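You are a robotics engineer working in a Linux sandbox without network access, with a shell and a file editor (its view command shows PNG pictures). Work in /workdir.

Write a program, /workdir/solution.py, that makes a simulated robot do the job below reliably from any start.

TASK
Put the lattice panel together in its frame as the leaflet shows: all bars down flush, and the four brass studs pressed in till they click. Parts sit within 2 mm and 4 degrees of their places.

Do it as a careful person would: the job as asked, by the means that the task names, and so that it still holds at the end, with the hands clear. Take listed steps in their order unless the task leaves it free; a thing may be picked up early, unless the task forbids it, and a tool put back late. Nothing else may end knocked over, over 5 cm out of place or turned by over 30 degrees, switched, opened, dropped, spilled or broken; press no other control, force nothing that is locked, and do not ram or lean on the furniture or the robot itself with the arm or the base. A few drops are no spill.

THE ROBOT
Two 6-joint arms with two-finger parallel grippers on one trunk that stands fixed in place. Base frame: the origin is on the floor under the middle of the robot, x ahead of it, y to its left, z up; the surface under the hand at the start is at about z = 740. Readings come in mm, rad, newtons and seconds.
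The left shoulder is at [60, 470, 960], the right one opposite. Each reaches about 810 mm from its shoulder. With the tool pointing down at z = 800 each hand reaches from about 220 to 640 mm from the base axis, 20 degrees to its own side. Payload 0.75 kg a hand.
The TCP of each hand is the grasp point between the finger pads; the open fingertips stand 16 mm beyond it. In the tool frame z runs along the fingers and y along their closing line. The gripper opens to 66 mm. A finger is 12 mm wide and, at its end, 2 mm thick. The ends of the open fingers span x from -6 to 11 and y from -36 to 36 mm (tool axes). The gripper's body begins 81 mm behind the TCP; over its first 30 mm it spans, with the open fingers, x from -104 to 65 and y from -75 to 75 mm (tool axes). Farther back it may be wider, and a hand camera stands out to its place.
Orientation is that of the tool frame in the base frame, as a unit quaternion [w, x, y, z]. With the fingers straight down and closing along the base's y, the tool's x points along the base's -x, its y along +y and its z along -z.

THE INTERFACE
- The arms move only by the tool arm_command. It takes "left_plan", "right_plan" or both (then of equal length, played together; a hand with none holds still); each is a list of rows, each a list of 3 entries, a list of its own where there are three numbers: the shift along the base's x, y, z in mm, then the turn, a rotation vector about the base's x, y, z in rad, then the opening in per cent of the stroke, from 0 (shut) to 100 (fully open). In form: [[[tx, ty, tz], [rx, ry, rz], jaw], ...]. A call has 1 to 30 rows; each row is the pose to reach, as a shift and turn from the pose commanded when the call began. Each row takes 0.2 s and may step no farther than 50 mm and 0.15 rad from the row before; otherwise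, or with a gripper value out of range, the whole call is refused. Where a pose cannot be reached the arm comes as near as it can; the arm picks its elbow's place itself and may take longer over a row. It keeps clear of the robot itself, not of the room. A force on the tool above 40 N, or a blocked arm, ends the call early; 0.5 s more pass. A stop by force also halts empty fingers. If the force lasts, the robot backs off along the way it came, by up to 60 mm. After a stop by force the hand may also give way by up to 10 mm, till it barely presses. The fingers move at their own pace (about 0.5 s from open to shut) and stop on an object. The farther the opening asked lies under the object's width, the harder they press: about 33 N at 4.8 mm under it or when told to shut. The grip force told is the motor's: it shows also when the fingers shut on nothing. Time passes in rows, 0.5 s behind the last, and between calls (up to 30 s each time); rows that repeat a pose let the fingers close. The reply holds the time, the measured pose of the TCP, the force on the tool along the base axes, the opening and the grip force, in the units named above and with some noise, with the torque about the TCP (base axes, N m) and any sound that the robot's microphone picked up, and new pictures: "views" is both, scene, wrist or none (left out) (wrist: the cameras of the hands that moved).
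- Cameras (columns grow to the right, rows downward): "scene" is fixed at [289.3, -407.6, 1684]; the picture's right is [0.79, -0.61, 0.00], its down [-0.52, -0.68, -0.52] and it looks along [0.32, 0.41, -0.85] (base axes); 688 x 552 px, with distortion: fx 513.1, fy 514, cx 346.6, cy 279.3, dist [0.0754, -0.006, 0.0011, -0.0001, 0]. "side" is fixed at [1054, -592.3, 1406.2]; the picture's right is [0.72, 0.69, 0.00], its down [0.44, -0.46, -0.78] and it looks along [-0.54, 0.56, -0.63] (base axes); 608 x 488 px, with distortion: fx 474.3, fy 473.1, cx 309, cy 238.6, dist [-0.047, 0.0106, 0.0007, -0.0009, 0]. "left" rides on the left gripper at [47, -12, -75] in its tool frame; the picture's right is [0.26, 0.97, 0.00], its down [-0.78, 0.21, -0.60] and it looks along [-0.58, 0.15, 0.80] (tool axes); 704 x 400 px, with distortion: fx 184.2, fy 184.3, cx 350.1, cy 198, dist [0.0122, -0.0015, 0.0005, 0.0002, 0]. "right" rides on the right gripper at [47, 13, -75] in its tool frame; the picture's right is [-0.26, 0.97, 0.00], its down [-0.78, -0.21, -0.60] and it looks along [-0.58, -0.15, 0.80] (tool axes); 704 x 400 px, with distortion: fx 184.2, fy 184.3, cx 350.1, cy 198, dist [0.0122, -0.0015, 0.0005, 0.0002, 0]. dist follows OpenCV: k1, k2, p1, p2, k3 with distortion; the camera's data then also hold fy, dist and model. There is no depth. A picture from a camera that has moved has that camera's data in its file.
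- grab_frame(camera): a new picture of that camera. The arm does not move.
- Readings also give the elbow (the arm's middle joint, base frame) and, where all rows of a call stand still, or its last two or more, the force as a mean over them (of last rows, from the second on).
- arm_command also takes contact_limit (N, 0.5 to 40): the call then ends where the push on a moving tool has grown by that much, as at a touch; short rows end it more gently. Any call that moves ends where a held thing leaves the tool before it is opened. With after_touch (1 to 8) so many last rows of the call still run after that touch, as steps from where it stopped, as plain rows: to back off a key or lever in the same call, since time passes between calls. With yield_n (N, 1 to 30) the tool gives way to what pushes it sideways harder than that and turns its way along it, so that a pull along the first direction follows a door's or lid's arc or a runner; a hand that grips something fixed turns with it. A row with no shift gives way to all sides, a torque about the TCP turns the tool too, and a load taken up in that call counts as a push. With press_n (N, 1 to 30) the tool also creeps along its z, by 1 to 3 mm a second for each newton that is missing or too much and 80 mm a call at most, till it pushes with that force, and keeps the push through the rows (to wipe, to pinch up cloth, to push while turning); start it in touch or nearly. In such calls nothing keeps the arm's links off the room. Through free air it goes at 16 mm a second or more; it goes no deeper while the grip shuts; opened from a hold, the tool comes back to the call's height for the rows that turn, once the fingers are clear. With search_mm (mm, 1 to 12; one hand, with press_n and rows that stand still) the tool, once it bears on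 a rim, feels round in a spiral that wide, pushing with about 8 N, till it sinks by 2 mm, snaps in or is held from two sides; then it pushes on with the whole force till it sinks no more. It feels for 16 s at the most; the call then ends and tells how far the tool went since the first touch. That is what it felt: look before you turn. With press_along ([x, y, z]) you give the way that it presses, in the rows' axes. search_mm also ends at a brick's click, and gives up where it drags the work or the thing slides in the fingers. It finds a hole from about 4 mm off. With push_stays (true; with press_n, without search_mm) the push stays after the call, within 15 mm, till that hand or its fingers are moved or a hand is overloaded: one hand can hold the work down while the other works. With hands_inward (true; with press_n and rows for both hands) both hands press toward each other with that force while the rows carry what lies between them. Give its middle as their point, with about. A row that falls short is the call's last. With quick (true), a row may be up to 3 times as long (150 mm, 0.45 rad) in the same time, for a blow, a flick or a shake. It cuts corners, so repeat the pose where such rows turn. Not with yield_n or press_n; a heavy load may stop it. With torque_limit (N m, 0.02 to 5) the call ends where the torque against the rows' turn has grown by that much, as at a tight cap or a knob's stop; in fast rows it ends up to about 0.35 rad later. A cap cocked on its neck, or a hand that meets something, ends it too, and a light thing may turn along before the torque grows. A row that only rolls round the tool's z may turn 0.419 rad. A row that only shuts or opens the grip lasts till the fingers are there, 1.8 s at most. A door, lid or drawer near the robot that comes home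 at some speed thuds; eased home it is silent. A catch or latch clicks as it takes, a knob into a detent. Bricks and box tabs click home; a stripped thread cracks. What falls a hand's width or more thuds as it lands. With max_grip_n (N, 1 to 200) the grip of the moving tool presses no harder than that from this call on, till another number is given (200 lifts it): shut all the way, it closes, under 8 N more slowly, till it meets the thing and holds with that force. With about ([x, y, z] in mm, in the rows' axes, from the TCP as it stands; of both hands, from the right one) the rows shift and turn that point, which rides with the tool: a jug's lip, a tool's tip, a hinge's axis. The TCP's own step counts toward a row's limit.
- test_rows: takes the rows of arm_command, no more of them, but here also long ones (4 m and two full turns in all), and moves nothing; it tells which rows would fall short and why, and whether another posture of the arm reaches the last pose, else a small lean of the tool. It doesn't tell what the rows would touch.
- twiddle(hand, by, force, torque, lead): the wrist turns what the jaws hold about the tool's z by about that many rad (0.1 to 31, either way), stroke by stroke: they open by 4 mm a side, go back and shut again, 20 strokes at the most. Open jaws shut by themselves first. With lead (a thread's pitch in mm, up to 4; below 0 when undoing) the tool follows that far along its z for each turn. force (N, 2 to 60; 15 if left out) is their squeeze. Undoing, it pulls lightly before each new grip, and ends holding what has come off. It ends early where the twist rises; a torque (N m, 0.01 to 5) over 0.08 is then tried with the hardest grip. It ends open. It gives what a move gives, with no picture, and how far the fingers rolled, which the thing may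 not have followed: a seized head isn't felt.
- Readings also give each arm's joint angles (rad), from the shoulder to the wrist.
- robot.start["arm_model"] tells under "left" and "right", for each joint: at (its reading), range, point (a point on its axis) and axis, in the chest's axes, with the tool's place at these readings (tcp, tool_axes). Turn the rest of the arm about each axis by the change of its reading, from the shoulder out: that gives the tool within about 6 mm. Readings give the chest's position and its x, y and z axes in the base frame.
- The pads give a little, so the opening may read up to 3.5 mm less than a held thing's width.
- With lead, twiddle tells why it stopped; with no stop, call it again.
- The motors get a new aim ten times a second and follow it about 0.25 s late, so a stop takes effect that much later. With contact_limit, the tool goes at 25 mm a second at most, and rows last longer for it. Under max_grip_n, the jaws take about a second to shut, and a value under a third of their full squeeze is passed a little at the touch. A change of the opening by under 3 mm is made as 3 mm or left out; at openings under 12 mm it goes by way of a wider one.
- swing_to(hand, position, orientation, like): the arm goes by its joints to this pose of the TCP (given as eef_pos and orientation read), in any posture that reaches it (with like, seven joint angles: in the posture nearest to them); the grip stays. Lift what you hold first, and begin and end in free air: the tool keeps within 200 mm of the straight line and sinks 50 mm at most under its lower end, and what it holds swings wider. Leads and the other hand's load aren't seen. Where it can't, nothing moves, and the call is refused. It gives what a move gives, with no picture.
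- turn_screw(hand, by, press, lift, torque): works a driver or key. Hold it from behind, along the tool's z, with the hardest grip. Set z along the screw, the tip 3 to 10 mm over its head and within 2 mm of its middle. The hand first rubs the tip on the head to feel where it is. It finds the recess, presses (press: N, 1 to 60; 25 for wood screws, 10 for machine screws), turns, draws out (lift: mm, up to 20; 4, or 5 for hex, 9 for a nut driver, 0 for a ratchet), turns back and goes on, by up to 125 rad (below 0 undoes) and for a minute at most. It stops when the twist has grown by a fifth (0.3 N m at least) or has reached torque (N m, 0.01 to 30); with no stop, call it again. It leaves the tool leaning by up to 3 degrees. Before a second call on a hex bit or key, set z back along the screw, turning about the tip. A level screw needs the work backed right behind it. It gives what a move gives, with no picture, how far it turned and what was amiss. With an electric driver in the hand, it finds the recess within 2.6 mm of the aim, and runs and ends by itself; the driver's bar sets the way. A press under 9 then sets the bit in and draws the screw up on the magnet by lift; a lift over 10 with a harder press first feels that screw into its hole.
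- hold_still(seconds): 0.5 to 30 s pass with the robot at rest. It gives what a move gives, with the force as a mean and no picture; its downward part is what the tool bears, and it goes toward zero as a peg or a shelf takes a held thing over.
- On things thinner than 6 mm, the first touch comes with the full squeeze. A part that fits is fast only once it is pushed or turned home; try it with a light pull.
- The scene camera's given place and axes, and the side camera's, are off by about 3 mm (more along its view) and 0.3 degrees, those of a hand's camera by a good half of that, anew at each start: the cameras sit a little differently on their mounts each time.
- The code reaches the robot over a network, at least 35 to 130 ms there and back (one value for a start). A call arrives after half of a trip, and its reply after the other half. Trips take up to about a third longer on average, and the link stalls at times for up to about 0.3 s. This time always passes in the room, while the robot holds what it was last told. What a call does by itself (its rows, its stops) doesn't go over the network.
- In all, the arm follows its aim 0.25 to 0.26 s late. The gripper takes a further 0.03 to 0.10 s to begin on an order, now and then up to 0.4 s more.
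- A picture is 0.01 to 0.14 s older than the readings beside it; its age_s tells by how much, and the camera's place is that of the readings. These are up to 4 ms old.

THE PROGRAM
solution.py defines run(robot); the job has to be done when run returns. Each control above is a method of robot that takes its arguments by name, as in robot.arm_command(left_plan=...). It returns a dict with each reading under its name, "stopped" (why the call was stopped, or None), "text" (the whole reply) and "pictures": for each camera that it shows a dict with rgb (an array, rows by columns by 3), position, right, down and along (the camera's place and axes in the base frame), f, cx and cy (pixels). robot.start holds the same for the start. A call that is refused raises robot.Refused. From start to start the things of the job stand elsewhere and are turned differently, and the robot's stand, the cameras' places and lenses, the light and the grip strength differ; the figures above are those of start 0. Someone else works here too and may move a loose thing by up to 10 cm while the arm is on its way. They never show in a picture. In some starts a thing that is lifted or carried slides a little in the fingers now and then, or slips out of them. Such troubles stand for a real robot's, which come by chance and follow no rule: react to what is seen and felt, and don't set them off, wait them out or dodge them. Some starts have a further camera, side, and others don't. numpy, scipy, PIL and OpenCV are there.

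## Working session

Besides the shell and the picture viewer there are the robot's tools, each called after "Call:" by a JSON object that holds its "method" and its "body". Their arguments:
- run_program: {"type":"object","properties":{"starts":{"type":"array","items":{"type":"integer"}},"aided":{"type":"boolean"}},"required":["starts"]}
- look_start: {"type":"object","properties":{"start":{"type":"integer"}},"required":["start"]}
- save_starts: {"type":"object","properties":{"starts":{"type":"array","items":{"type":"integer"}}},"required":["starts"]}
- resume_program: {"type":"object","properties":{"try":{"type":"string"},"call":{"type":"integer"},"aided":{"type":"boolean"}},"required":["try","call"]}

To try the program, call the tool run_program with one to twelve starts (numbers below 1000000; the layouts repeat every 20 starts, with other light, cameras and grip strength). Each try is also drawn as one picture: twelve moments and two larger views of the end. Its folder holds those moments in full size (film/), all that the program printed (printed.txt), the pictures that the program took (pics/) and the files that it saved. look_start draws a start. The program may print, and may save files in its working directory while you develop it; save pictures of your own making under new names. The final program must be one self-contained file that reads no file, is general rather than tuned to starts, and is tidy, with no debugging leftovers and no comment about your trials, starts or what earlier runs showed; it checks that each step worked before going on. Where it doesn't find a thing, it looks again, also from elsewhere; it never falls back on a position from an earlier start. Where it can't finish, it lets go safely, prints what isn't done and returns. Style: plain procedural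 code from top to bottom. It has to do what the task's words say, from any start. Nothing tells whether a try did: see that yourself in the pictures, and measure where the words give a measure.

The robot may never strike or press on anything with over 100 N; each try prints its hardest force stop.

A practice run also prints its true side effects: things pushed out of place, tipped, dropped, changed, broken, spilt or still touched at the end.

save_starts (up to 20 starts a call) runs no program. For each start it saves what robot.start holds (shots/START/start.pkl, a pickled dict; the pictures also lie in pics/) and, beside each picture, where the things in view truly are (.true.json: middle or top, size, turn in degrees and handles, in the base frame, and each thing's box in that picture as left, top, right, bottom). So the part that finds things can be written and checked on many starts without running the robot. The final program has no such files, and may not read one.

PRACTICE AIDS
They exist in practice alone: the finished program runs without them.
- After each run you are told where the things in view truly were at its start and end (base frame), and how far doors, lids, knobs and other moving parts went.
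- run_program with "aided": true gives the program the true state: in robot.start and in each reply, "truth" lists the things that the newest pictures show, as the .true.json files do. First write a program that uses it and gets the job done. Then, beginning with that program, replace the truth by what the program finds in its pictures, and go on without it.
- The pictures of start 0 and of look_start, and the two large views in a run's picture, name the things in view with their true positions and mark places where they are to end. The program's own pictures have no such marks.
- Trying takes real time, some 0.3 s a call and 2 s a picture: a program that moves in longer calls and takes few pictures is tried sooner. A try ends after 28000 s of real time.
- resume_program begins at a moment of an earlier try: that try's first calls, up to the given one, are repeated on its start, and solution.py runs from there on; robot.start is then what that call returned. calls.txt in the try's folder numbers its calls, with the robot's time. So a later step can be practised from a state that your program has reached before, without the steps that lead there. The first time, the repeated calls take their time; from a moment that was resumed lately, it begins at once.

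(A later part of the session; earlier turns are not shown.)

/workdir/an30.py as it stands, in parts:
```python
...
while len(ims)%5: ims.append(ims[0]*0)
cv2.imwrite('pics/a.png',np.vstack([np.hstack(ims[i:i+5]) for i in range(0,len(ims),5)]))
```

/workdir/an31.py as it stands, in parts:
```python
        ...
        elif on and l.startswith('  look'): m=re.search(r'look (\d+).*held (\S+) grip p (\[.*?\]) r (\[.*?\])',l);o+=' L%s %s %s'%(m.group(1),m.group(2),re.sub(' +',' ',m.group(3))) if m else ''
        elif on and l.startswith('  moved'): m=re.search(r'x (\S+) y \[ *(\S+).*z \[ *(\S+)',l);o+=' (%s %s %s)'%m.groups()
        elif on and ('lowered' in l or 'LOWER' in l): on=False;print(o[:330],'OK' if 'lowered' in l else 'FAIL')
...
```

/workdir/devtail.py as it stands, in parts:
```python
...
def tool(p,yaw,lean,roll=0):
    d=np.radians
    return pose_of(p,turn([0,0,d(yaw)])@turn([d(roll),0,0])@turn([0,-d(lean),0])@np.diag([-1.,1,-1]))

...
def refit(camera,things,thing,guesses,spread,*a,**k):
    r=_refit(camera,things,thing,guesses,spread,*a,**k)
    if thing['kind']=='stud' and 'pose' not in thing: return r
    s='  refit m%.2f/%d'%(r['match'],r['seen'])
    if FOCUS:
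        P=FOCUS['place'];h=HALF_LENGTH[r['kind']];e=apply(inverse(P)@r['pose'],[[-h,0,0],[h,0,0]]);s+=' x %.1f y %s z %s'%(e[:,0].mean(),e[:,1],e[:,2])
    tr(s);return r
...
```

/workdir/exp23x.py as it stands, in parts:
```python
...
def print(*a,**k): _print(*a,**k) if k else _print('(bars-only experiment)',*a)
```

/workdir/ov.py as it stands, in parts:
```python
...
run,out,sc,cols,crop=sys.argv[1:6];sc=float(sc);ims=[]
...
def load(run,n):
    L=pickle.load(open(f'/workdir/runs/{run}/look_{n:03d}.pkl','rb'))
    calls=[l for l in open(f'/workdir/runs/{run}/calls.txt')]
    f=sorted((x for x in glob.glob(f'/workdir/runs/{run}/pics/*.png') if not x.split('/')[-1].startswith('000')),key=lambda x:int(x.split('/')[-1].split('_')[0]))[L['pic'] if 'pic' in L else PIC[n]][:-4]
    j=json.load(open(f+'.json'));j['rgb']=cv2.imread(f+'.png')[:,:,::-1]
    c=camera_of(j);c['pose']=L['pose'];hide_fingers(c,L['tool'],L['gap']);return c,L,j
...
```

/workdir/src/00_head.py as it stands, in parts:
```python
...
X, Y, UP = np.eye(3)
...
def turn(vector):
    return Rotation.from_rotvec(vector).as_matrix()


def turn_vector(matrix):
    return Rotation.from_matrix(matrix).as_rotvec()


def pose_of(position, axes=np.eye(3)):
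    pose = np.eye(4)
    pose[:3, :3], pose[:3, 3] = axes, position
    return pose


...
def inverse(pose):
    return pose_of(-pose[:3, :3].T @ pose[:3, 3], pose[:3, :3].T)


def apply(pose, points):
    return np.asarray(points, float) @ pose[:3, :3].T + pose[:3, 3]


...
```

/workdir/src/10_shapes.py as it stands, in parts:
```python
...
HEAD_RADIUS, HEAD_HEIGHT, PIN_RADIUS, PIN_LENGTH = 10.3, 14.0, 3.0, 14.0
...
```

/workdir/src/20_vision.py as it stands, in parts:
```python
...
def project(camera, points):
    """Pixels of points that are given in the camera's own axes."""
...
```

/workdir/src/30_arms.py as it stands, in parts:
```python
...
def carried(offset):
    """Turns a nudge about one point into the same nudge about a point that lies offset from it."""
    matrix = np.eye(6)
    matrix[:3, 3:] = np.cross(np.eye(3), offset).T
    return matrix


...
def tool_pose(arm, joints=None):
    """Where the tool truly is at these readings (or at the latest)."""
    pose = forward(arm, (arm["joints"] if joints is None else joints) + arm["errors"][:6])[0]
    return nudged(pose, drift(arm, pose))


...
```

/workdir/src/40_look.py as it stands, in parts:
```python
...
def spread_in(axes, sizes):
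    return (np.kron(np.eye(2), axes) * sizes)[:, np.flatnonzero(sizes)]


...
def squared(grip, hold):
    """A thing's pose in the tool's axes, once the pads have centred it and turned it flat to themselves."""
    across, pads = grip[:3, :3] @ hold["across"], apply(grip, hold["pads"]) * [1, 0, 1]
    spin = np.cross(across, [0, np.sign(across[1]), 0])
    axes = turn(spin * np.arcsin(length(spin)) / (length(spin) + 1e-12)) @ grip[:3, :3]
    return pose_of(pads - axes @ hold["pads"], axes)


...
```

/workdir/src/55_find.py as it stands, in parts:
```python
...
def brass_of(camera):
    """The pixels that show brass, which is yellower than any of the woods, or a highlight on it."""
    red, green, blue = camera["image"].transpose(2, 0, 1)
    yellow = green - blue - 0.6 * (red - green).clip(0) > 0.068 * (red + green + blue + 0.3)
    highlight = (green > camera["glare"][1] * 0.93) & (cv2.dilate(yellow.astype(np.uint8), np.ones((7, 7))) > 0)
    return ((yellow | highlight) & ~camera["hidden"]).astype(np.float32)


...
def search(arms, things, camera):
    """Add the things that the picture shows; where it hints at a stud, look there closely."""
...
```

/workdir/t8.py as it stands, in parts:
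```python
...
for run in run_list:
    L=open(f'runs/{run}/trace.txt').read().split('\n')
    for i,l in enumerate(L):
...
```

```bash
cd /workdir; cat > t12.py <<'EOF'
import sys
args=sys.argv[1:];sys.argv=['x','r','o','1','1','-'];__name__='x'
exec(open('ov.py').read())
import re
def carries(run):
    L=open(f'runs/{run}/trace.txt').read().split('\n');kind=None;out=[];cur=None
    for l in L:
        if l.startswith('TAKE'): kind=l.split()[5];cur=None
        if kind!='stud': continue
        if l.startswith('  TO'):
            if cur is None: cur=[];out.append((l,cur))
        elif cur is not None and l.startswith('  look') and 'held' in l: cur.append([int(l.split()[1]),None])
        elif cur and l.startswith('  moved') and cur[-1][1] is None: cur[-1][1]=[float(v) for v in re.search(r'x (\S+) y \[ *(\S+).*z \[ *(\S+)',l).groups()]
    return out
def piv(tool,grip,hold,angle):
    pads=apply(grip,hold['pads']);return tool@pose_of(pads,turn(Y*angle))@pose_of(-pads)@grip
ims=[]
for st in args:
    run='026_start'+st
    for head,looks in carries(run):
        print(st,head[:60]);g0=None
        for n,res in looks[:7]:
            c,L,j=load(run,n);B=pickle.loads(L['before']);th=L['things'];i=[t['state'] for t in th].index('held');p=th[i];tool=L['tool']
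            if g0 is None: g0=squared(B['things'][i]['grip'],p['hold'])
            sp=carried(-(tool@g0)[:3,:3]@p['hold']['pads'])@spread_in(tool[:3,:3],(0.8,0.3,0.8,0.003,0.08,0.003))
            r=refit(c,th,p,[piv(tool,g0,p['hold'],a) for a in (0,-.12,.12,-.25,.25,.4)],sp,(4,3,2,2,2))
            g=inverse(tool)@r['pose'];a=turn_vector(g[:3,:3]@g0[:3,:3].T)[1];d=apply(g,p['hold']['pads'])-apply(g0,p['hold']['pads'])
            tip=apply(r['pose'],-UP*PIN_LENGTH)-apply(p['pose'],-UP*PIN_LENGTH);tip=th[0]['pose'][:3,:3].T@tip
            print('   L%d old m%.2f new m%.2f/%d pivot %5.2f pads %s tip new-old %s ->'%(n,p['match'],r['match'],r['seen'],a,d.round(1),tip.round(1)),res,'IN' if res and res[2]<9.5 else 'miss')
EOF
python3 t12.py 104 105 106 107 114 > /tmp/a.txt & python3 t12.py 108 109 111 112 > /tmp/b.txt; wait; cat /tmp/a.txt
```

```text
104   TO [ 468.8 -101.1] roll 0 head 45 lean 15 roll 0 False str
   L408 old m1.00 new m0.21/19 pivot  0.25 pads [ 0.1 -0.   0.1] tip new-old [ 2.3 -2.1  2.7] -> [-0.8, -0.3, 6.5] IN
104   TO [690.9 204.8] roll 0 head -60 lean 40 roll 0 True strai
   L431 old m0.57 new m0.81/21 pivot -0.11 pads [-1.4 -0.  -0.5] tip new-old [ 2.3  1.3 -0.2] -> [3.6, -3.1, 15.2] miss
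   L436 old m0.78 new m0.78/23 pivot -0.02 pads [-1.4 -0.  -0.5] tip new-old [ 0.2  0.2 -0.4] -> [0.4, -1.9, 12.8] miss
   L441 old m0.70 new m0.69/29 pivot  0.13 pads [-1.5 -0.1 -0.6] tip new-old [-3.  -1.9 -0.2] -> [2.0, -2.8, 14.5] miss
   L446 old m0.54 new m0.76/29 pivot  0.22 pads [-1.6 -0.1 -0.6] tip new-old [-4.4 -2.8 -0.4] -> [1.1, -2.3, 14.8] miss
   L450 old m0.46 new m0.46/28 pivot  0.08 pads [-0.5  0.1 -0.2] tip new-old [-3.1 -1.7 -2.3] -> [0.9, -2.1, 13.5] miss
   L455 old m0.42 new m0.45/29 pivot  0.09 pads [-0.4  0.1 -0.2] tip new-old [-6.5 -3.4  0.3] -> [1.6, -3.3, 14.5] miss
   L464 old m0.44 new m0.41/29 pivot  0.09 pads [-0.4  0.1 -0.2] tip new-old [-5.3 -3.1 -0.9] -> None miss
104   TO [ 468.8 -101.1] roll 0 head 45 lean 15 roll 0 False str
   L590 old m0.89 new m0.90/20 pivot  0.03 pads [ 0.3  0.  -0. ] tip new-old [ 0.2 -0.2 -0.2] -> [0.4, 0.1, 6.0] IN
104   TO [690.9 204.8] roll 0 head -60 lean 40 roll 0 True strai
   L613 old m0.57 new m0.45/20 pivot  0.01 pads [-0.8  0.  -0.3] tip new-old [-0.4 -0.2 -0.4] -> [1.8, -0.8, 13.9] miss
   L621 old m0.72 new m0.37/19 pivot -0.15 pads [-0.3 -0.  -0. ] tip new-old [ 2.1  1.3 -1. ] -> [0.6, -0.0, 6.2] IN
104   TO [ 468.8 -101.1] roll 0 head 45 lean 15 roll 0 False str
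   L655 old m0.67 new m0.38/16 pivot -0.27 pads [-0.7  0.1 -0.2] tip new-old [-2.8  2.8 -0.5] -> [0.4, 0.2, 5.3] IN
104   TO [468.9 204.9] roll 0 head 15 lean 40 roll 0 True strain
   L682 old m1.00 new m0.33/24 pivot  0.12 pads [ 0.3 -0.1  0.2] tip new-old [ 0.4 -1.3  2. ] -> [-0.0, 0.5, 5.8] IN
104   TO [ 690.8 -101.2] roll 0 head 30 lean 45 roll 0 True stra
   L716 old m0.83 new m0.84/25 pivot -0.03 pads [-0.5 -0.  -0.3] tip new-old [-0.4  0.8 -0. ] -> [-0.4, -0.8, 5.4] IN
105   TO [ 460.  -110.7] roll 0 head 45 lean 15 roll 0 False str
   L404 old m0.89 new m0.79/19 pivot -0.02 pads [-1.1  0.1 -0.4] tip new-old [ 0.2 -0.1  0.5] -> [-1.3, 0.1, 6.7] IN
105   TO [681.9 195.3] roll 0 head 0 lean 40 roll 0 True strain 
   L426 old m0.73 new m1.00/24 pivot -0.13 pads [-0.3  0.  -0. ] tip new-old [-0.2  2.7 -0.2] -> [-1.3, -2.1, 15.0] miss
   L432 old m0.71 new m0.91/23 pivot -0.09 pads [-0.4 -0.  -0.1] tip new-old [-0.   1.2 -0.1] -> [-1.8, -2.3, 14.7] miss
   L438 old m0.79 new m0.91/23 pivot -0.12 pads [-0.3 -0.  -0.1] tip new-old [-0.   0.9  0.1] -> [-0.4, -1.7, 13.8] miss
   L444 old m0.92 new m0.96/24 pivot -0.07 pads [-0.4 -0.1 -0.2] tip new-old [-0.   0.7  0. ] -> [-0.4, 0.6, 7.0] IN
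105   TO [ 460.  -110.7] roll 0 head 45 lean 15 roll 0 False str
   L473 old m1.00 new m1.00/19 pivot -0.00 pads [ 1.  -0.   0.1] tip new-old [-0.5  0.4 -0.6] -> [0.4, -0.3, 5.7] IN
105   TO [459.9 195.3] roll 0 head -90 lean 40 roll 0 True strai
   L501 old m0.58 new m0.85/20 pivot -0.25 pads [0.9 0.1 0.1] tip new-old [3.4 0.1 0.1] -> [1.7, -2.7, 15.3] miss
   L508 old m0.72 new m0.76/25 pivot -0.07 pads [ 0.9 -0.1  0.3] tip new-old [0.3 0.  0.4] -> [0.3, 0.4, 6.7] IN
105   TO [ 682.  -110.7] roll 0 head 15 lean 45 roll 0 True stra
   L542 old m0.77 new m0.79/24 pivot -0.05 pads [-0.9  0.1 -0.3] tip new-old [-0.   0.1  0.4] -> [2.7, -1.9, 14.4] miss
   L549 old m1.00 new m1.00/26 pivot -0.04 pads [-1.1  0.1 -0.5] tip new-old [-0.   0.1  0.2] -> [4.2, -1.9, 15.1] miss
   L554 old m0.88 new m0.88/26 pivot -0.01 pads [-1.1  0.2 -0.3] tip new-old [ 0.1 -0.5  0.1] -> [3.8, -2.7, 15.0] miss
   L558 old m0.84 new m0.88/25 pivot -0.00 pads [-1.1  0.1 -0.3] tip new-old [ 0.1 -0.7  0.2] -> [2.7, -0.7, 15.1] miss
   L563 old m0.80 new m0.84/25 pivot  0.01 pads [-1.2  0.2 -0.3] tip new-old [ 0.2 -0.8  0.2] -> [2.1, -1.3, 15.0] miss
   L569 old m0.88 new m0.92/25 pivot  0.01 pads [-1.2  0.2 -0.3] tip new-old [ 0.1 -0.7  0.1] -> [2.6, -2.6, 15.0] miss
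   L575 old m0.83 new m0.88/25 pivot  0.01 pads [-1.2  0.2 -0.3] tip new-old [ 0.1 -0.7  0.2] -> None miss
105   TO [ 682.  -110.7] roll 0 head 45 lean 45 roll 0 True stra
   L598 old m0.79 new m0.83/23 pivot -0.10 pads [ 0.6 -0.1  0. ] tip new-old [-2.   2.   0.1] -> [0.1, 0.2, 7.7] IN
105   TO [ 460.  -110.7] roll 0 head 45 lean 15 roll 0 True stra
   L628 old m0.94 new m0.95/19 pivot -0.03 pads [-0.4  0.  -0.3] tip new-old [-0.3  0.4 -0.3] -> [-1.0, 0.3, 6.0] IN
106   TO [ 460.4 -106.4] roll 0 head 45 lean 15 roll 0 False str
   L411 old m0.80 new m0.89/18 pivot -0.12 pads [ 0.2  0.  -0. ] tip new-old [-1.5  1.6 -0.1] -> [-1.0, 0.0, 5.9] IN
106   TO [681.6 200.3] roll 0 head 0 lean 40 roll 0 True strain 
   L432 old m0.56 new m0.77/26 pivot -0.12 pads [ 0.3 -0.   0.1] tip new-old [-0.   2.4  0.2] -> [-0.7, -2.5, 13.8] miss
   L441 old m0.67 new m0.81/26 pivot -0.13 pads [ 0.3 -0.1  0.2] tip new-old [0.  2.2 0.5] -> [-1.3, -2.6, 13.6] miss
   L448 old m0.70 new m0.81/26 pivot -0.11 pads [ 0.2 -0.   0.1] tip new-old [-0.   1.7  0.6] -> [1.0, 0.2, 6.8] IN
106   TO [ 460.4 -106.4] roll 0 head 45 lean 15 roll 0 False str
   L483 old m0.89 new m0.89/19 pivot -0.11 pads [-0.1  0.   0.2] tip new-old [-1.2  1.2  0.1] -> [-0.4, -0.1, 5.9] IN
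106   TO [459.6 199.6] roll 0 head -90 lean 40 roll 0 True strai
   L507 old m0.46 new m0.78/23 pivot -0.26 pads [1.3 0.  0.5] tip new-old [ 5.2 -0.1  0.1] -> [0.7, -4.2, 15.9] miss
   L511 old m0.88 new m0.89/27 pivot -0.02 pads [ 1.4 -0.1  0.6] tip new-old [-1.9 -0.2  0.4] -> [1.2, -4.3, 12.6] miss
   L516 old m0.42 new m0.84/31 pivot  0.26 pads [ 1.4 -0.1  0.5] tip new-old [-6.7  0.1  1.7] -> [1.3, -3.7, 11.9] miss
   L521 old m0.15 new m0.62/32 pivot  0.42 pads [ 0.9 -0.1  0.4] tip new-old [-12.2   0.1   3.9] -> [1.1, -0.9, 10.6] miss
   L526 old m0.17 new m0.81/32 pivot  0.40 pads [ 1.3 -0.1  0.5] tip new-old [-12.2   0.1   3.4] -> [-1.9, 1.0, 4.7] IN
106   TO [459.6 199.6] roll 0 head -135 lean 60 roll 0 True stra
   L548 old m0.75 new m0.74/34 pivot  0.03 pads [-0.3  0.   0.1] tip new-old [-0.6  0.5 -0.1] -> [-0.5, -0.3, 5.5] IN
106   TO [ 682.4 -105.7] roll 0 head 30 lean 45 roll 0 True stra
   L577 old m0.62 new m0.68/22 pivot -0.08 pads [-0.7  0.1 -0.3] tip new-old [-0.5  0.9  0.2] -> [1.4, 1.6, 14.5] miss
   L584 old m0.90 new m0.86/21 pivot -0.02 pads [-0.9  0.2 -0.3] tip new-old [ 0.1 -0.3  0.1] -> [-0.3, -0.7, 6.2] IN
106   TO [ 460.4 -106.4] roll 0 head 45 lean 15 roll 0 True stra
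   L615 old m0.94 new m0.82/17 pivot  0.00 pads [1.  0.  0.5] tip new-old [ 0.1 -0.1  0.2] -> [2.1, -2.4, 13.9] miss
   L621 old m0.87 new m0.84/19 pivot  0.10 pads [0.8 0.  0.2] tip new-old [ 1.8 -2.1  0.5] -> [0.4, -0.4, 6.7] IN
107   TO [ 460.8 -115.7] roll 0 head 45 lean 15 roll 0 False str
   L384 old m0.79 new m0.89/19 pivot  0.03 pads [ 0.1  0.  -0.2] tip new-old [ 0.1 -0.1 -0.4] -> [0.0, -0.3, 7.0] IN
107   TO [681.4 191.3] roll 0 head 0 lean 40 roll 0 True strain 
   L404 old m0.78 new m0.78/27 pivot -0.03 pads [ 0.   0.1 -0. ] tip new-old [-0.   0.4  0.1] -> [-1.0, -3.5, 12.9] miss
   L410 old m0.64 new m0.76/34 pivot  0.12 pads [0.  0.  0.1] tip new-old [ 0.  -2.3 -0.5] -> [0.0, -1.3, 8.9] IN
107   TO [ 460.8 -115.7] roll 0 head 45 lean 15 roll 0 False str
   L447 old m0.94 new m1.00/18 pivot -0.11 pads [0.7 0.1 0.4] tip new-old [-1.5  1.4 -0.1] -> [-0.2, -0.9, 6.1] IN
107   TO [459.4 190.3] roll 0 head -90 lean 40 roll 0 True strai
   L472 old m0.29 new m0.35/23 pivot -0.25 pads [-0.7  0.  -0.3] tip new-old [ 6.6 -0.1  1.6] -> [0.2, -0.3, 8.8] IN
   L479 old m0.23 new m0.35/31 pivot  0.15 pads [-0.9 -0.1 -0.2] tip new-old [-12.5   0.2   5.8] -> [-2.4, 1.4, 3.3] IN
107   TO [ 460.8 -115.7] roll 0 head 45 lean 15 roll 0 False str
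   L505 old m0.95 new m0.95/20 pivot -0.01 pads [0.2 0.2 0.1] tip new-old [-0.1  0.   0. ] -> [-1.1, 0.1, 5.9] IN
107   TO [459.4 190.3] roll 0 head -90 lean 40 roll 0 True strai
   L529 old m0.57 new m0.40/25 pivot  0.14 pads [-0.5 -0.  -0.1] tip new-old [-3.5 -0.1 -1. ] -> [0.7, -0.9, 12.1] miss
   L535 old m0.71 new m0.48/25 pivot  0.15 pads [-1.  -0.  -0.3] tip new-old [-3.1 -0.2 -1. ] -> [0.3, -0.0, 7.5] IN
107   TO [ 682.8 -114.7] roll 0 head 15 lean 45 roll 0 True stra
   L570 old m1.00 new m0.25/24 pivot -0.01 pads [0.2 0.1 0.1] tip new-old [-0.3  1.8  2.1] -> [0.0, 1.3, 14.2] miss
   L574 old m0.89 new m0.25/28 pivot -0.10 pads [ 0.3 -0.1 -0. ] tip new-old [-0.5  3.1  2.3] -> [-0.2, 2.0, 14.2] miss
   L581 old m0.89 new m0.28/29 pivot  0.23 pads [-0.1  0.2  0.1] tip new-old [ 0.8 -3.3  3. ] -> [1.1, 0.8, 7.8] IN
107   TO [392.1  37. ] roll 105 head -105 lean 55 roll -0 False 
   L616 old m0.95 new m0.95/21 pivot -0.05 pads [ 0.7  0.  -0. ] tip new-old [ 0.6 -0.2 -0.9] -> [1.5, 0.3, 0.8] IN
107   TO [ 460.8 -115.7] roll 0 head 120 lean 55 roll 0 True str
   L639 old m0.77 new m0.78/27 pivot  0.03 pads [-0.7  0.2 -0. ] tip new-old [ 0.7  0.4 -0. ] -> [-0.3, -0.8, 9.4] IN
114   TO [ 460.3 -111. ] roll 0 head 45 lean 15 roll 0 False str
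   L381 old m0.88 new m0.88/17 pivot -0.04 pads [-1.2  0.  -0.6] tip new-old [-0.3  0.3 -0.3] -> [-0.3, 0.3, 5.7] IN
114   TO [682.8 194.7] roll 0 head -0 lean 40 roll 0 True strain
   L410 old m0.52 new m0.76/21 pivot -0.10 pads [-1.1 -0.  -0.4] tip new-old [-0.1  2.1  0.3] -> [-0.2, -2.4, 13.8] miss
   L415 old m0.60 new m0.71/21 pivot -0.09 pads [-1.2  0.  -0.5] tip new-old [-0.   1.5 -0. ] -> [-0.6, -1.5, 13.2] miss
   L419 old m0.68 new m0.68/25 pivot -0.00 pads [-1.3 -0.1 -0.5] tip new-old [ 0.  -0.  -0.2] -> [0.3, 0.4, 7.4] IN
114   TO [ 460.3 -111. ] roll 0 head 45 lean 15 roll 0 False str
   L459 old m0.94 new m0.95/20 pivot  0.03 pads [ 0.1  0.1 -0.1] tip new-old [ 0.4 -0.4 -0. ] -> [-1.0, 0.1, 5.2] IN
114   TO [460.8 195. ] roll 0 head 30 lean 45 roll 0 True strain
   L485 old m0.96 new m1.00/24 pivot -0.03 pads [ 0.6 -0.   0.1] tip new-old [-0.2  0.4 -0. ] -> [-0.3, 0.3, 6.3] IN
114   TO [ 682.3 -111.3] roll 0 head 15 lean 45 roll 0 True stra
   L519 old m0.83 new m0.83/24 pivot  0.00 pads [-1.8  0.1 -0.7] tip new-old [ 0.   0.1 -0.2] -> [0.7, 3.6, 14.9] miss
   L524 old m0.88 new m0.60/25 pivot  0.02 pads [-1.5  0.1 -0.6] tip new-old [ 0.2 -0.4 -0.6] -> [-0.7, 3.9, 15.2] miss
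   L529 old m0.91 new m0.65/26 pivot  0.03 pads [-1.5  0.  -0.5] tip new-old [ 0.2 -0.7 -0.7] -> [-0.3, 3.9, 15.0] miss
   L533 old m0.78 new m0.38/29 pivot  0.24 pads [-0.4  0.1 -0.1] tip new-old [ 1.3 -5.  -1.1] -> [-1.0, 3.5, 14.8] miss
   L542 old m0.86 new m0.38/29 pivot  0.24 pads [-0.5  0.1 -0.1] tip new-old [ 1.3 -4.9 -1.2] -> [-1.2, 4.1, 15.0] miss
   L546 old m0.86 new m0.48/25 pivot  0.02 pads [-1.5  0.  -0.5] tip new-old [ 0.2 -0.3 -0.8] -> [-0.5, 2.4, 15.4] miss
   L551 old m0.86 new m0.39/28 pivot  0.16 pads [-1.   0.1 -0.3] tip new-old [ 0.9 -3.3 -1.2] -> None miss
114   TO [ 682.3 -111.3] roll 0 head 15 lean 45 roll 0 True stra
   L574 old m0.56 new m0.56/25 pivot -0.03 pads [-0.6  0.1 -0.1] tip new-old [-0.   0.   0.1] -> [0.5, -0.8, 7.1] IN
114   TO [ 460.3 -111. ] roll 0 head 45 lean 15 roll 0 True stra
   L615 old m0.94 new m0.94/16 pivot -0.24 pads [ 0.7 -0.   0.3] tip new-old [-3.2  3.3 -0.2] -> [0.2, -0.2, 5.9] IN
```

```bash
cd /workdir; cat > t13.py <<'EOF'
import sys
args=sys.argv[1:];sys.argv=['x','r','o','1','1','-'];__name__='x'
exec(open('ov.py').read())
run,a,b=args[0],int(args[1]),int(args[2])
D=pickle.load(open(f'runs/{run}/drv.pkl','rb'))
f=sorted(glob.glob(f'runs/{run}/look_*.pkl'));f=[x for x in f if int(x[-7:-4])>=a][0]
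arm=pickle.loads(pickle.load(open(f,'rb'))['before'])['arm']
R=turn(-UP*np.pi/2)
for d in D:
    if a<=d['n']<=b:
        tp=lambda q:apply(tool_pose(arm,q),[10,0,28])
        print(d['n'],d['h'][0],'want',((d['path'][-1]-d['before'])*1e3).round(1),'err',((d['after']-d['path'][-1])*1e3).round(1),'move',(R.T@(tp(d['path'][-1])-tp(d['before']))).round(1),'miss',(R.T@(tp(d['after'])-tp(d['path'][-1]))).round(1))
print(d['after'])
EOF
python3 t13.py 026_start114 519 551; python3 t13.py 026_start105 542 575
```

```text
520 r want [  3.7  43.4  -0.4 -56.5 -36.5  63.7] err [ -2.3   2.5  -1.5   9.8   1.6 -10.5] move [ -0.    0.  -23.9] miss [ 1.1 -0.  -1.8]
521 r want [ 2.3 -2.5  1.5 -9.8 -1.6 10.5] err [-1.5  2.6 -1.3  0.7 -5.2 -0.3] move [-1.1  0.   1.8] miss [ 0.1  0.8 -0.7]
522 r want [  1.6  18.9  -3.4 -15.7  -9.6  17.4] err [-2.4 -7.  -5.7  3.9 -5.4 -8.4] move [ -0.1  -0.8 -10.3] miss [-1.3  3.5  7.9]
523 r want [  2.2 -36.9  13.1  27.5  37.5 -27.4] err [ 1.1  3.2  0.5  7.4  4.6 -5.5] move [ 1.3 -3.5 15.1] miss [-0.1 -1.9 -3.4]
525 r want [ -1.5  23.4 -13.9  -9.4  -9.4  10.5] err [ 1.4 -1.   2.1  2.3 -0.1 -0.9] move [ 0.3  1.7 -9.3] miss [-0.9 -1.  -0.3]
526 r want [-1.4  1.  -2.1 -2.3  0.1  0.9] err [ 1.5 -1.   1.6 -6.3  1.3  1.2] move [0.9 1.  0.3] miss [-0.1 -0.4  0.1]
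527 r want [ -1.4  22.5  -6.3  -7.9 -16.2  15. ] err [ 0.5 -6.9 -5.6 -4.8 -6.4  3.9] move [  0.1   0.4 -11.1] miss [-2.7  3.1  8.3]
528 r want [ -0.7 -36.9  12.9  34.5  38.8 -38. ] err [  0.3   4.9   1.8 -10.5  -5.1  11.7] move [ 2.7 -3.2 14.7] miss [ 0.5  0.  -3.2]
530 r want [ -2.3  18.9 -10.8   8.9  -5.8  -9.7] err [ 1.1  2.7 -2.1  0.6  2.8  5.7] move [ 0.1  0.3 -8.6] miss [-0.4 -0.7 -1.4]
531 r want [ -1.   18.7  -2.5 -14.3 -17.8   9.9] err [ 0.  -7.4 -3.8  0.2 -9.6 -2.4] move [ 0.4  0.7 -9.6] miss [-3.   3.   8.1]
532 r want [  1.1 -35.9  10.3  27.   43.1 -28.4] err [-0.7 -3.9  7.   3.6 -4.4 -8.2] move [ 2.3 -3.4 14.9] miss [ 0.2 -0.6  0.2]
534 r want [  0.4  31.9 -23.7  -7.8  -3.9  14.5] err [-0.5  1.9 -6.3  4.8 -0.3 -5.3] move [ -0.7   1.4 -12. ] miss [-0.8  1.   1.2]
535 r want [ 0.5 -1.9  6.3 -4.8  0.3  5.3] err [-0.3  1.1  7.6 -7.  -6.5  7. ] move [ 0.8 -1.  -1.2] miss [ 0.9 -0.7 -2.9]
536 r want [ 0.3 -1.1 -7.6  7.   6.5 -7. ] err [-0.4  1.  -4.7 -1.4 -1.2 -1.7] move [-0.9  0.7  2.9] miss [-0.4  1.3  1.5]
537 r want [ 0.4 -1.   4.7  1.4  1.2  1.7] err [-0.3  0.5  4.1  8.8 -0.1 -3.5] move [ 0.4 -1.3 -1.5] miss [ 0.2 -1.5 -2.5]
538 r want [ 0.3 -0.5 -4.1 -8.8  0.1  3.5] err [  0.1   0.8 -11.6 -10.6   2.3   7.5] move [-0.2  1.5  2.5] miss [-0.6  3.   4.6]
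539 r want [-0.1 -0.8 11.6 10.6 -2.3 -7.5] err [ 0.2  0.5 -2.9  8.3  2.5 -8.7] move [ 0.6 -3.  -4.6] miss [-0.7 -0.3  0.2]
540 r want [ -0.   20.9  -1.6 -21.3 -17.6  23.7] err [ -0.3  -8.5  -5.4  11.    0.2 -12.9] move [  0.7   0.3 -11.2] miss [-2.3  1.9  7.9]
541 r want [  0.1 -39.   20.5  13.3  28.9 -15.3] err [-0.4 -1.3  5.4 -0.8 -5.2  4.4] move [ 2.7 -2.6 15.1] miss [ 0.2 -0.3 -0.7]
543 r want [  1.6  25.5 -12.7 -11.2  -7.7  11.2] err [ 0.9 -4.2  2.6 -3.2  5.   5.6] move [ -0.7   0.1 -11.5] miss [ 0.4 -0.6  1.4]
544 r want [ -0.8  25.5  -7.1  -9.9 -20.1   9.5] err [ -0.   -2.7 -16.    4.1   3.8  -4.3] move [ -0.4   0.6 -12.4] miss [-2.4  3.4  8.1]
545 r want [ -1.6 -40.9  23.3  24.6  28.3 -29.6] err [ 0.9 -1.7  6.4 -5.  -0.4  5.3] move [ 3.1 -3.1 14.9] miss [ 0.5 -1.1 -1.2]
547 r want [ -0.7  19.6  -0.7  -8.9 -18.3  11.2] err [ 0.7 -1.5 -0.3 11.   3.1 -9.4] move [ -0.   -0.1 -11.1] miss [-1.  -1.1  0.3]
548 r want [ -0.7   1.5   0.3 -11.   -3.1   9.4] err [ 0.6 -1.5 -2.4 -3.3  3.  -0.3] move [ 1.   1.1 -0.3] miss [-0.1  0.5  1.8]
549 r want [ -0.4  22.8  -2.   -9.8 -18.2  15.5] err [  0.   -6.9 -10.    6.1   4.   -3.5] move [  0.1  -0.5 -12.9] miss [-2.1  2.6  8.4]
550 r want [ -0.4 -32.4   8.4  24.4  32.7 -31.9] err [ 0.3  3.7 -1.7 -9.9  0.3  9.6] move [ 1.7 -1.9 14.6] miss [ 0.8  0.5 -1.5]
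[ 0.09 -0.48  2.48  0.06  1.11  0.11]
543 r want [  2.6  32.9   7.7 -31.  -33.9  37.9] err [-2.7 -4.6 11.6 -7.8  3.   6.4] move [ -0.9  -2.1 -21.3] miss [ 4.1 -0.7 -1.6]
544 r want [  2.7   4.6 -11.6   7.8  -3.   -6.4] err [-2.6  0.6  0.9 10.3  0.1 -6.4] move [-4.1  0.7  1.6] miss [ 1.1 -0.2 -1.3]
545 r want [  2.6  -0.6  -0.9 -10.3  -0.1   6.4] err [-2.6  1.1 -4.5  8.7 -0.7 -6.3] move [-1.1  0.2  1.3] miss [0.3 1.2 0.8]
546 r want [ 2.6 -1.1  4.5 -8.7  0.7  6.3] err [-0.2  0.9 -3.  -1.4  6.5  3.1] move [-0.3 -1.2 -0.8] miss [ 1.   0.1 -0.1]
547 r want [  0.1  20.5  -1.4 -13.2 -21.4  13.6] err [-0.2 -5.2 -8.5 -3.4  0.4  4.8] move [ -1.   -0.1 -10.9] miss [-1.4  3.1  7.5]
548 r want [  0.4 -38.2  15.3  34.   32.  -39.9] err [ -0.1   6.7  -1.5   9.8   4.  -10.5] move [ 1.4 -3.1 15.5] miss [ 0.5 -1.7 -5.1]
550 r want [ -0.6  20.4 -10.2 -17.2 -14.4  20.9] err [ 1.  -2.1  6.9 -3.1  0.1  5.7] move [-0.4  2.  -7.8] miss [ 0.4 -1.4 -1.3]
551 r want [-1.   2.1 -6.9  3.1 -0.1 -5.7] err [ 0.8 -1.8 -0.1  3.5  6.2  0.5] move [-0.4  1.4  1.3] miss [ 0.1 -0.8  0.5]
552 r want [ -0.9  23.2  -4.4 -17.6 -21.1  15.7] err [ -0.3  -4.1 -10.   -3.1  -7.   -3.6] move [ -0.1   0.8 -11.5] miss [-2.8  3.9  8.2]
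553 r want [  0.5 -39.4  16.9  32.7  39.5 -30.4] err [ 0.2 -4.3  9.3  2.2 -6.2  0.3] move [ 2.7 -3.9 14.8] miss [-0.4 -1.1 -0.3]
555 r want [  0.5  30.1 -20.4 -12.3  -6.3  11.2] err [-1.4 -1.9  8.6 -5.5 -9.3 12.2] move [ -0.6   1.4 -11.5] miss [ 0.7  0.1 -0.9]
556 r want [  1.3  23.3 -13.1  -8.3  -5.6   3.6] err [ -0.2  -4.  -11.  -10.7  -0.    8.1] move [ -0.7  -0.1 -10.1] miss [-1.3  4.   8.1]
557 r want [ -0.3 -43.   25.2  37.4  29.  -39.2] err [ 0.2  5.4 -4.6 -8.   1.3  1.9] move [ 1.9 -4.4 14.9] miss [ 0.6  0.7 -1.7]
559 r want [  1.1  14.    9.  -14.7 -22.   24.4] err [-1.1 -8.1 10.1 -1.1 -4.9  0.4] move [ -0.7  -1.5 -10.5] miss [ 0.6 -0.1  2.1]
560 r want [  1.1   8.1 -10.1   1.1   4.9  -0.4] err [ -1.1   2.3  -8.8  14.8   8.1 -11.5] move [-0.6  0.1 -2.1] miss [-0.1  0.2  0.4]
561 r want [  1.   19.1   4.3 -29.2 -23.   27.9] err [-0.8 -8.5 -4.6  3.1 -2.1 -7.9] move [  0.1  -0.2 -11.4] miss [-1.6  2.7  8.2]
562 r want [ -0.2 -33.3   7.9  29.7  35.6 -30.3] err [-0.   2.8 -8.1  7.8  6.6 -7.8] move [ 2.  -2.  14.9] miss [-0.4  0.2  0.3]
564 r want [ -0.8  14.9  16.9 -31.2 -33.4  33.7] err [  0.8   9.6 -11.9  -0.3   5.2  -1.6] move [  1.1  -0.4 -12.4] miss [-0.4  0.5 -2.4]
565 r want [-0.8 -9.6 11.9  0.3 -5.2  1.6] err [  0.9   9.6 -10.1  -6.7  -0.5   6.8] move [ 0.4 -0.5  2.4] miss [-0.8  1.  -2.3]
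566 r want [-0.9 -9.6 10.1  6.7  0.5 -6.8] err [ 0.7  2.1 -2.4 -3.1  0.6  3.6] move [ 0.8 -1.   2.3] miss [-0.3  0.1 -0.4]
567 r want [ -0.8  19.3  -2.1 -11.6 -15.5  13.2] err [ 1.2 -7.1 -6.7 -6.3  1.2  3.8] move [  0.3  -0.1 -10.6] miss [-1.9  2.6  8.1]
568 r want [ -0.4 -33.    6.5  39.4  34.6 -41.5] err [ 0.4  0.2  1.5 -5.4  1.5 10.6] move [ 1.2 -2.2 14.9] miss [ 0.6 -0.3 -0.7]
570 r want [ -1.1  22.5  -3.8 -13.9 -21.8  11. ] err [ 0.5 -6.   0.5 -3.6  1.4  1.2] move [ -0.4   0.8 -11.3] miss [-0.3  0.8  4.1]
571 r want [-0.5  6.  -0.5  3.6 -1.4 -1.2] err [ 0.4  1.2 -8.9  1.2  4.7 -2.4] move [ 0.3 -0.8 -4.1] miss [-0.7  1.2  2.3]
572 r want [-0.4 -1.2  8.9 -1.2 -4.7  2.4] err [ 0.2  0.9 -1.5 -6.9  1.2  2.8] move [ 0.7 -1.2 -2.3] miss [0.5 0.6 0.2]
573 r want [ -0.3  20.6  -3.1  -7.8 -16.   14. ] err [  0.   -9.1  -0.4 -12.3  -6.9  10.3] move [ -0.5  -0.6 -11.2] miss [-1.4  3.   8.1]
574 r want [  1.4 -36.3  11.2  40.2  38.  -41.8] err [-0.4 -8.2 19.1  1.6 -7.6  5.6] move [ 1.  -3.7 14.9] miss [ 0.9 -2.4 -1.4]
[ 0.14 -0.48  2.48 -0.03  1.11  0.07]
```

```bash
cd /workdir; cat > t14.py <<'EOF'
import sys
args=sys.argv[1:];sys.argv=['x','r','o','1','1','-'];__name__='x'
exec(open('ov.py').read())
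ims=[]
for a in args:
    st,n=a.split(':');c,L,j=load('026_start'+st,int(n));p=[t for t in L['things'] if t['state']=='held'][0]
    px=project(c,apply(inverse(c['pose']),apply(L['tool'],[2,0,14])));w=64
    cr=lambda im,i=cv2.INTER_CUBIC:cv2.resize(im[int(px[1])-w//2:int(px[1])+w//2,int(px[0])-w//2:int(px[0])+w//2],None,fx=4,fy=4,interpolation=i)
    im=cr(j['rgb'][:,:,::-1].copy());cv2.putText(im,a,(4,16),0,.55,(0,255,255),1)
    m=np.dstack([c['hidden']*120,brass_of(c)*255,brass_of(c)*255]).astype(np.uint8)
    ims+=[im,cr(m,cv2.INTER_NEAREST)]
while len(ims)%8: ims.append(ims[0]*0)
cv2.imwrite('pics/a.png',np.vstack([np.hstack(ims[i:i+8]) for i in range(0,len(ims),8)]))
EOF
python3 t14.py 104:408 104:431 104:464 104:613 105:426 105:501 105:542 106:507 106:521 106:615 107:472 107:479 107:570 109:417 111:452 112:399 112:506 114:519 114:615 115:475
```

```text
(no output)
```

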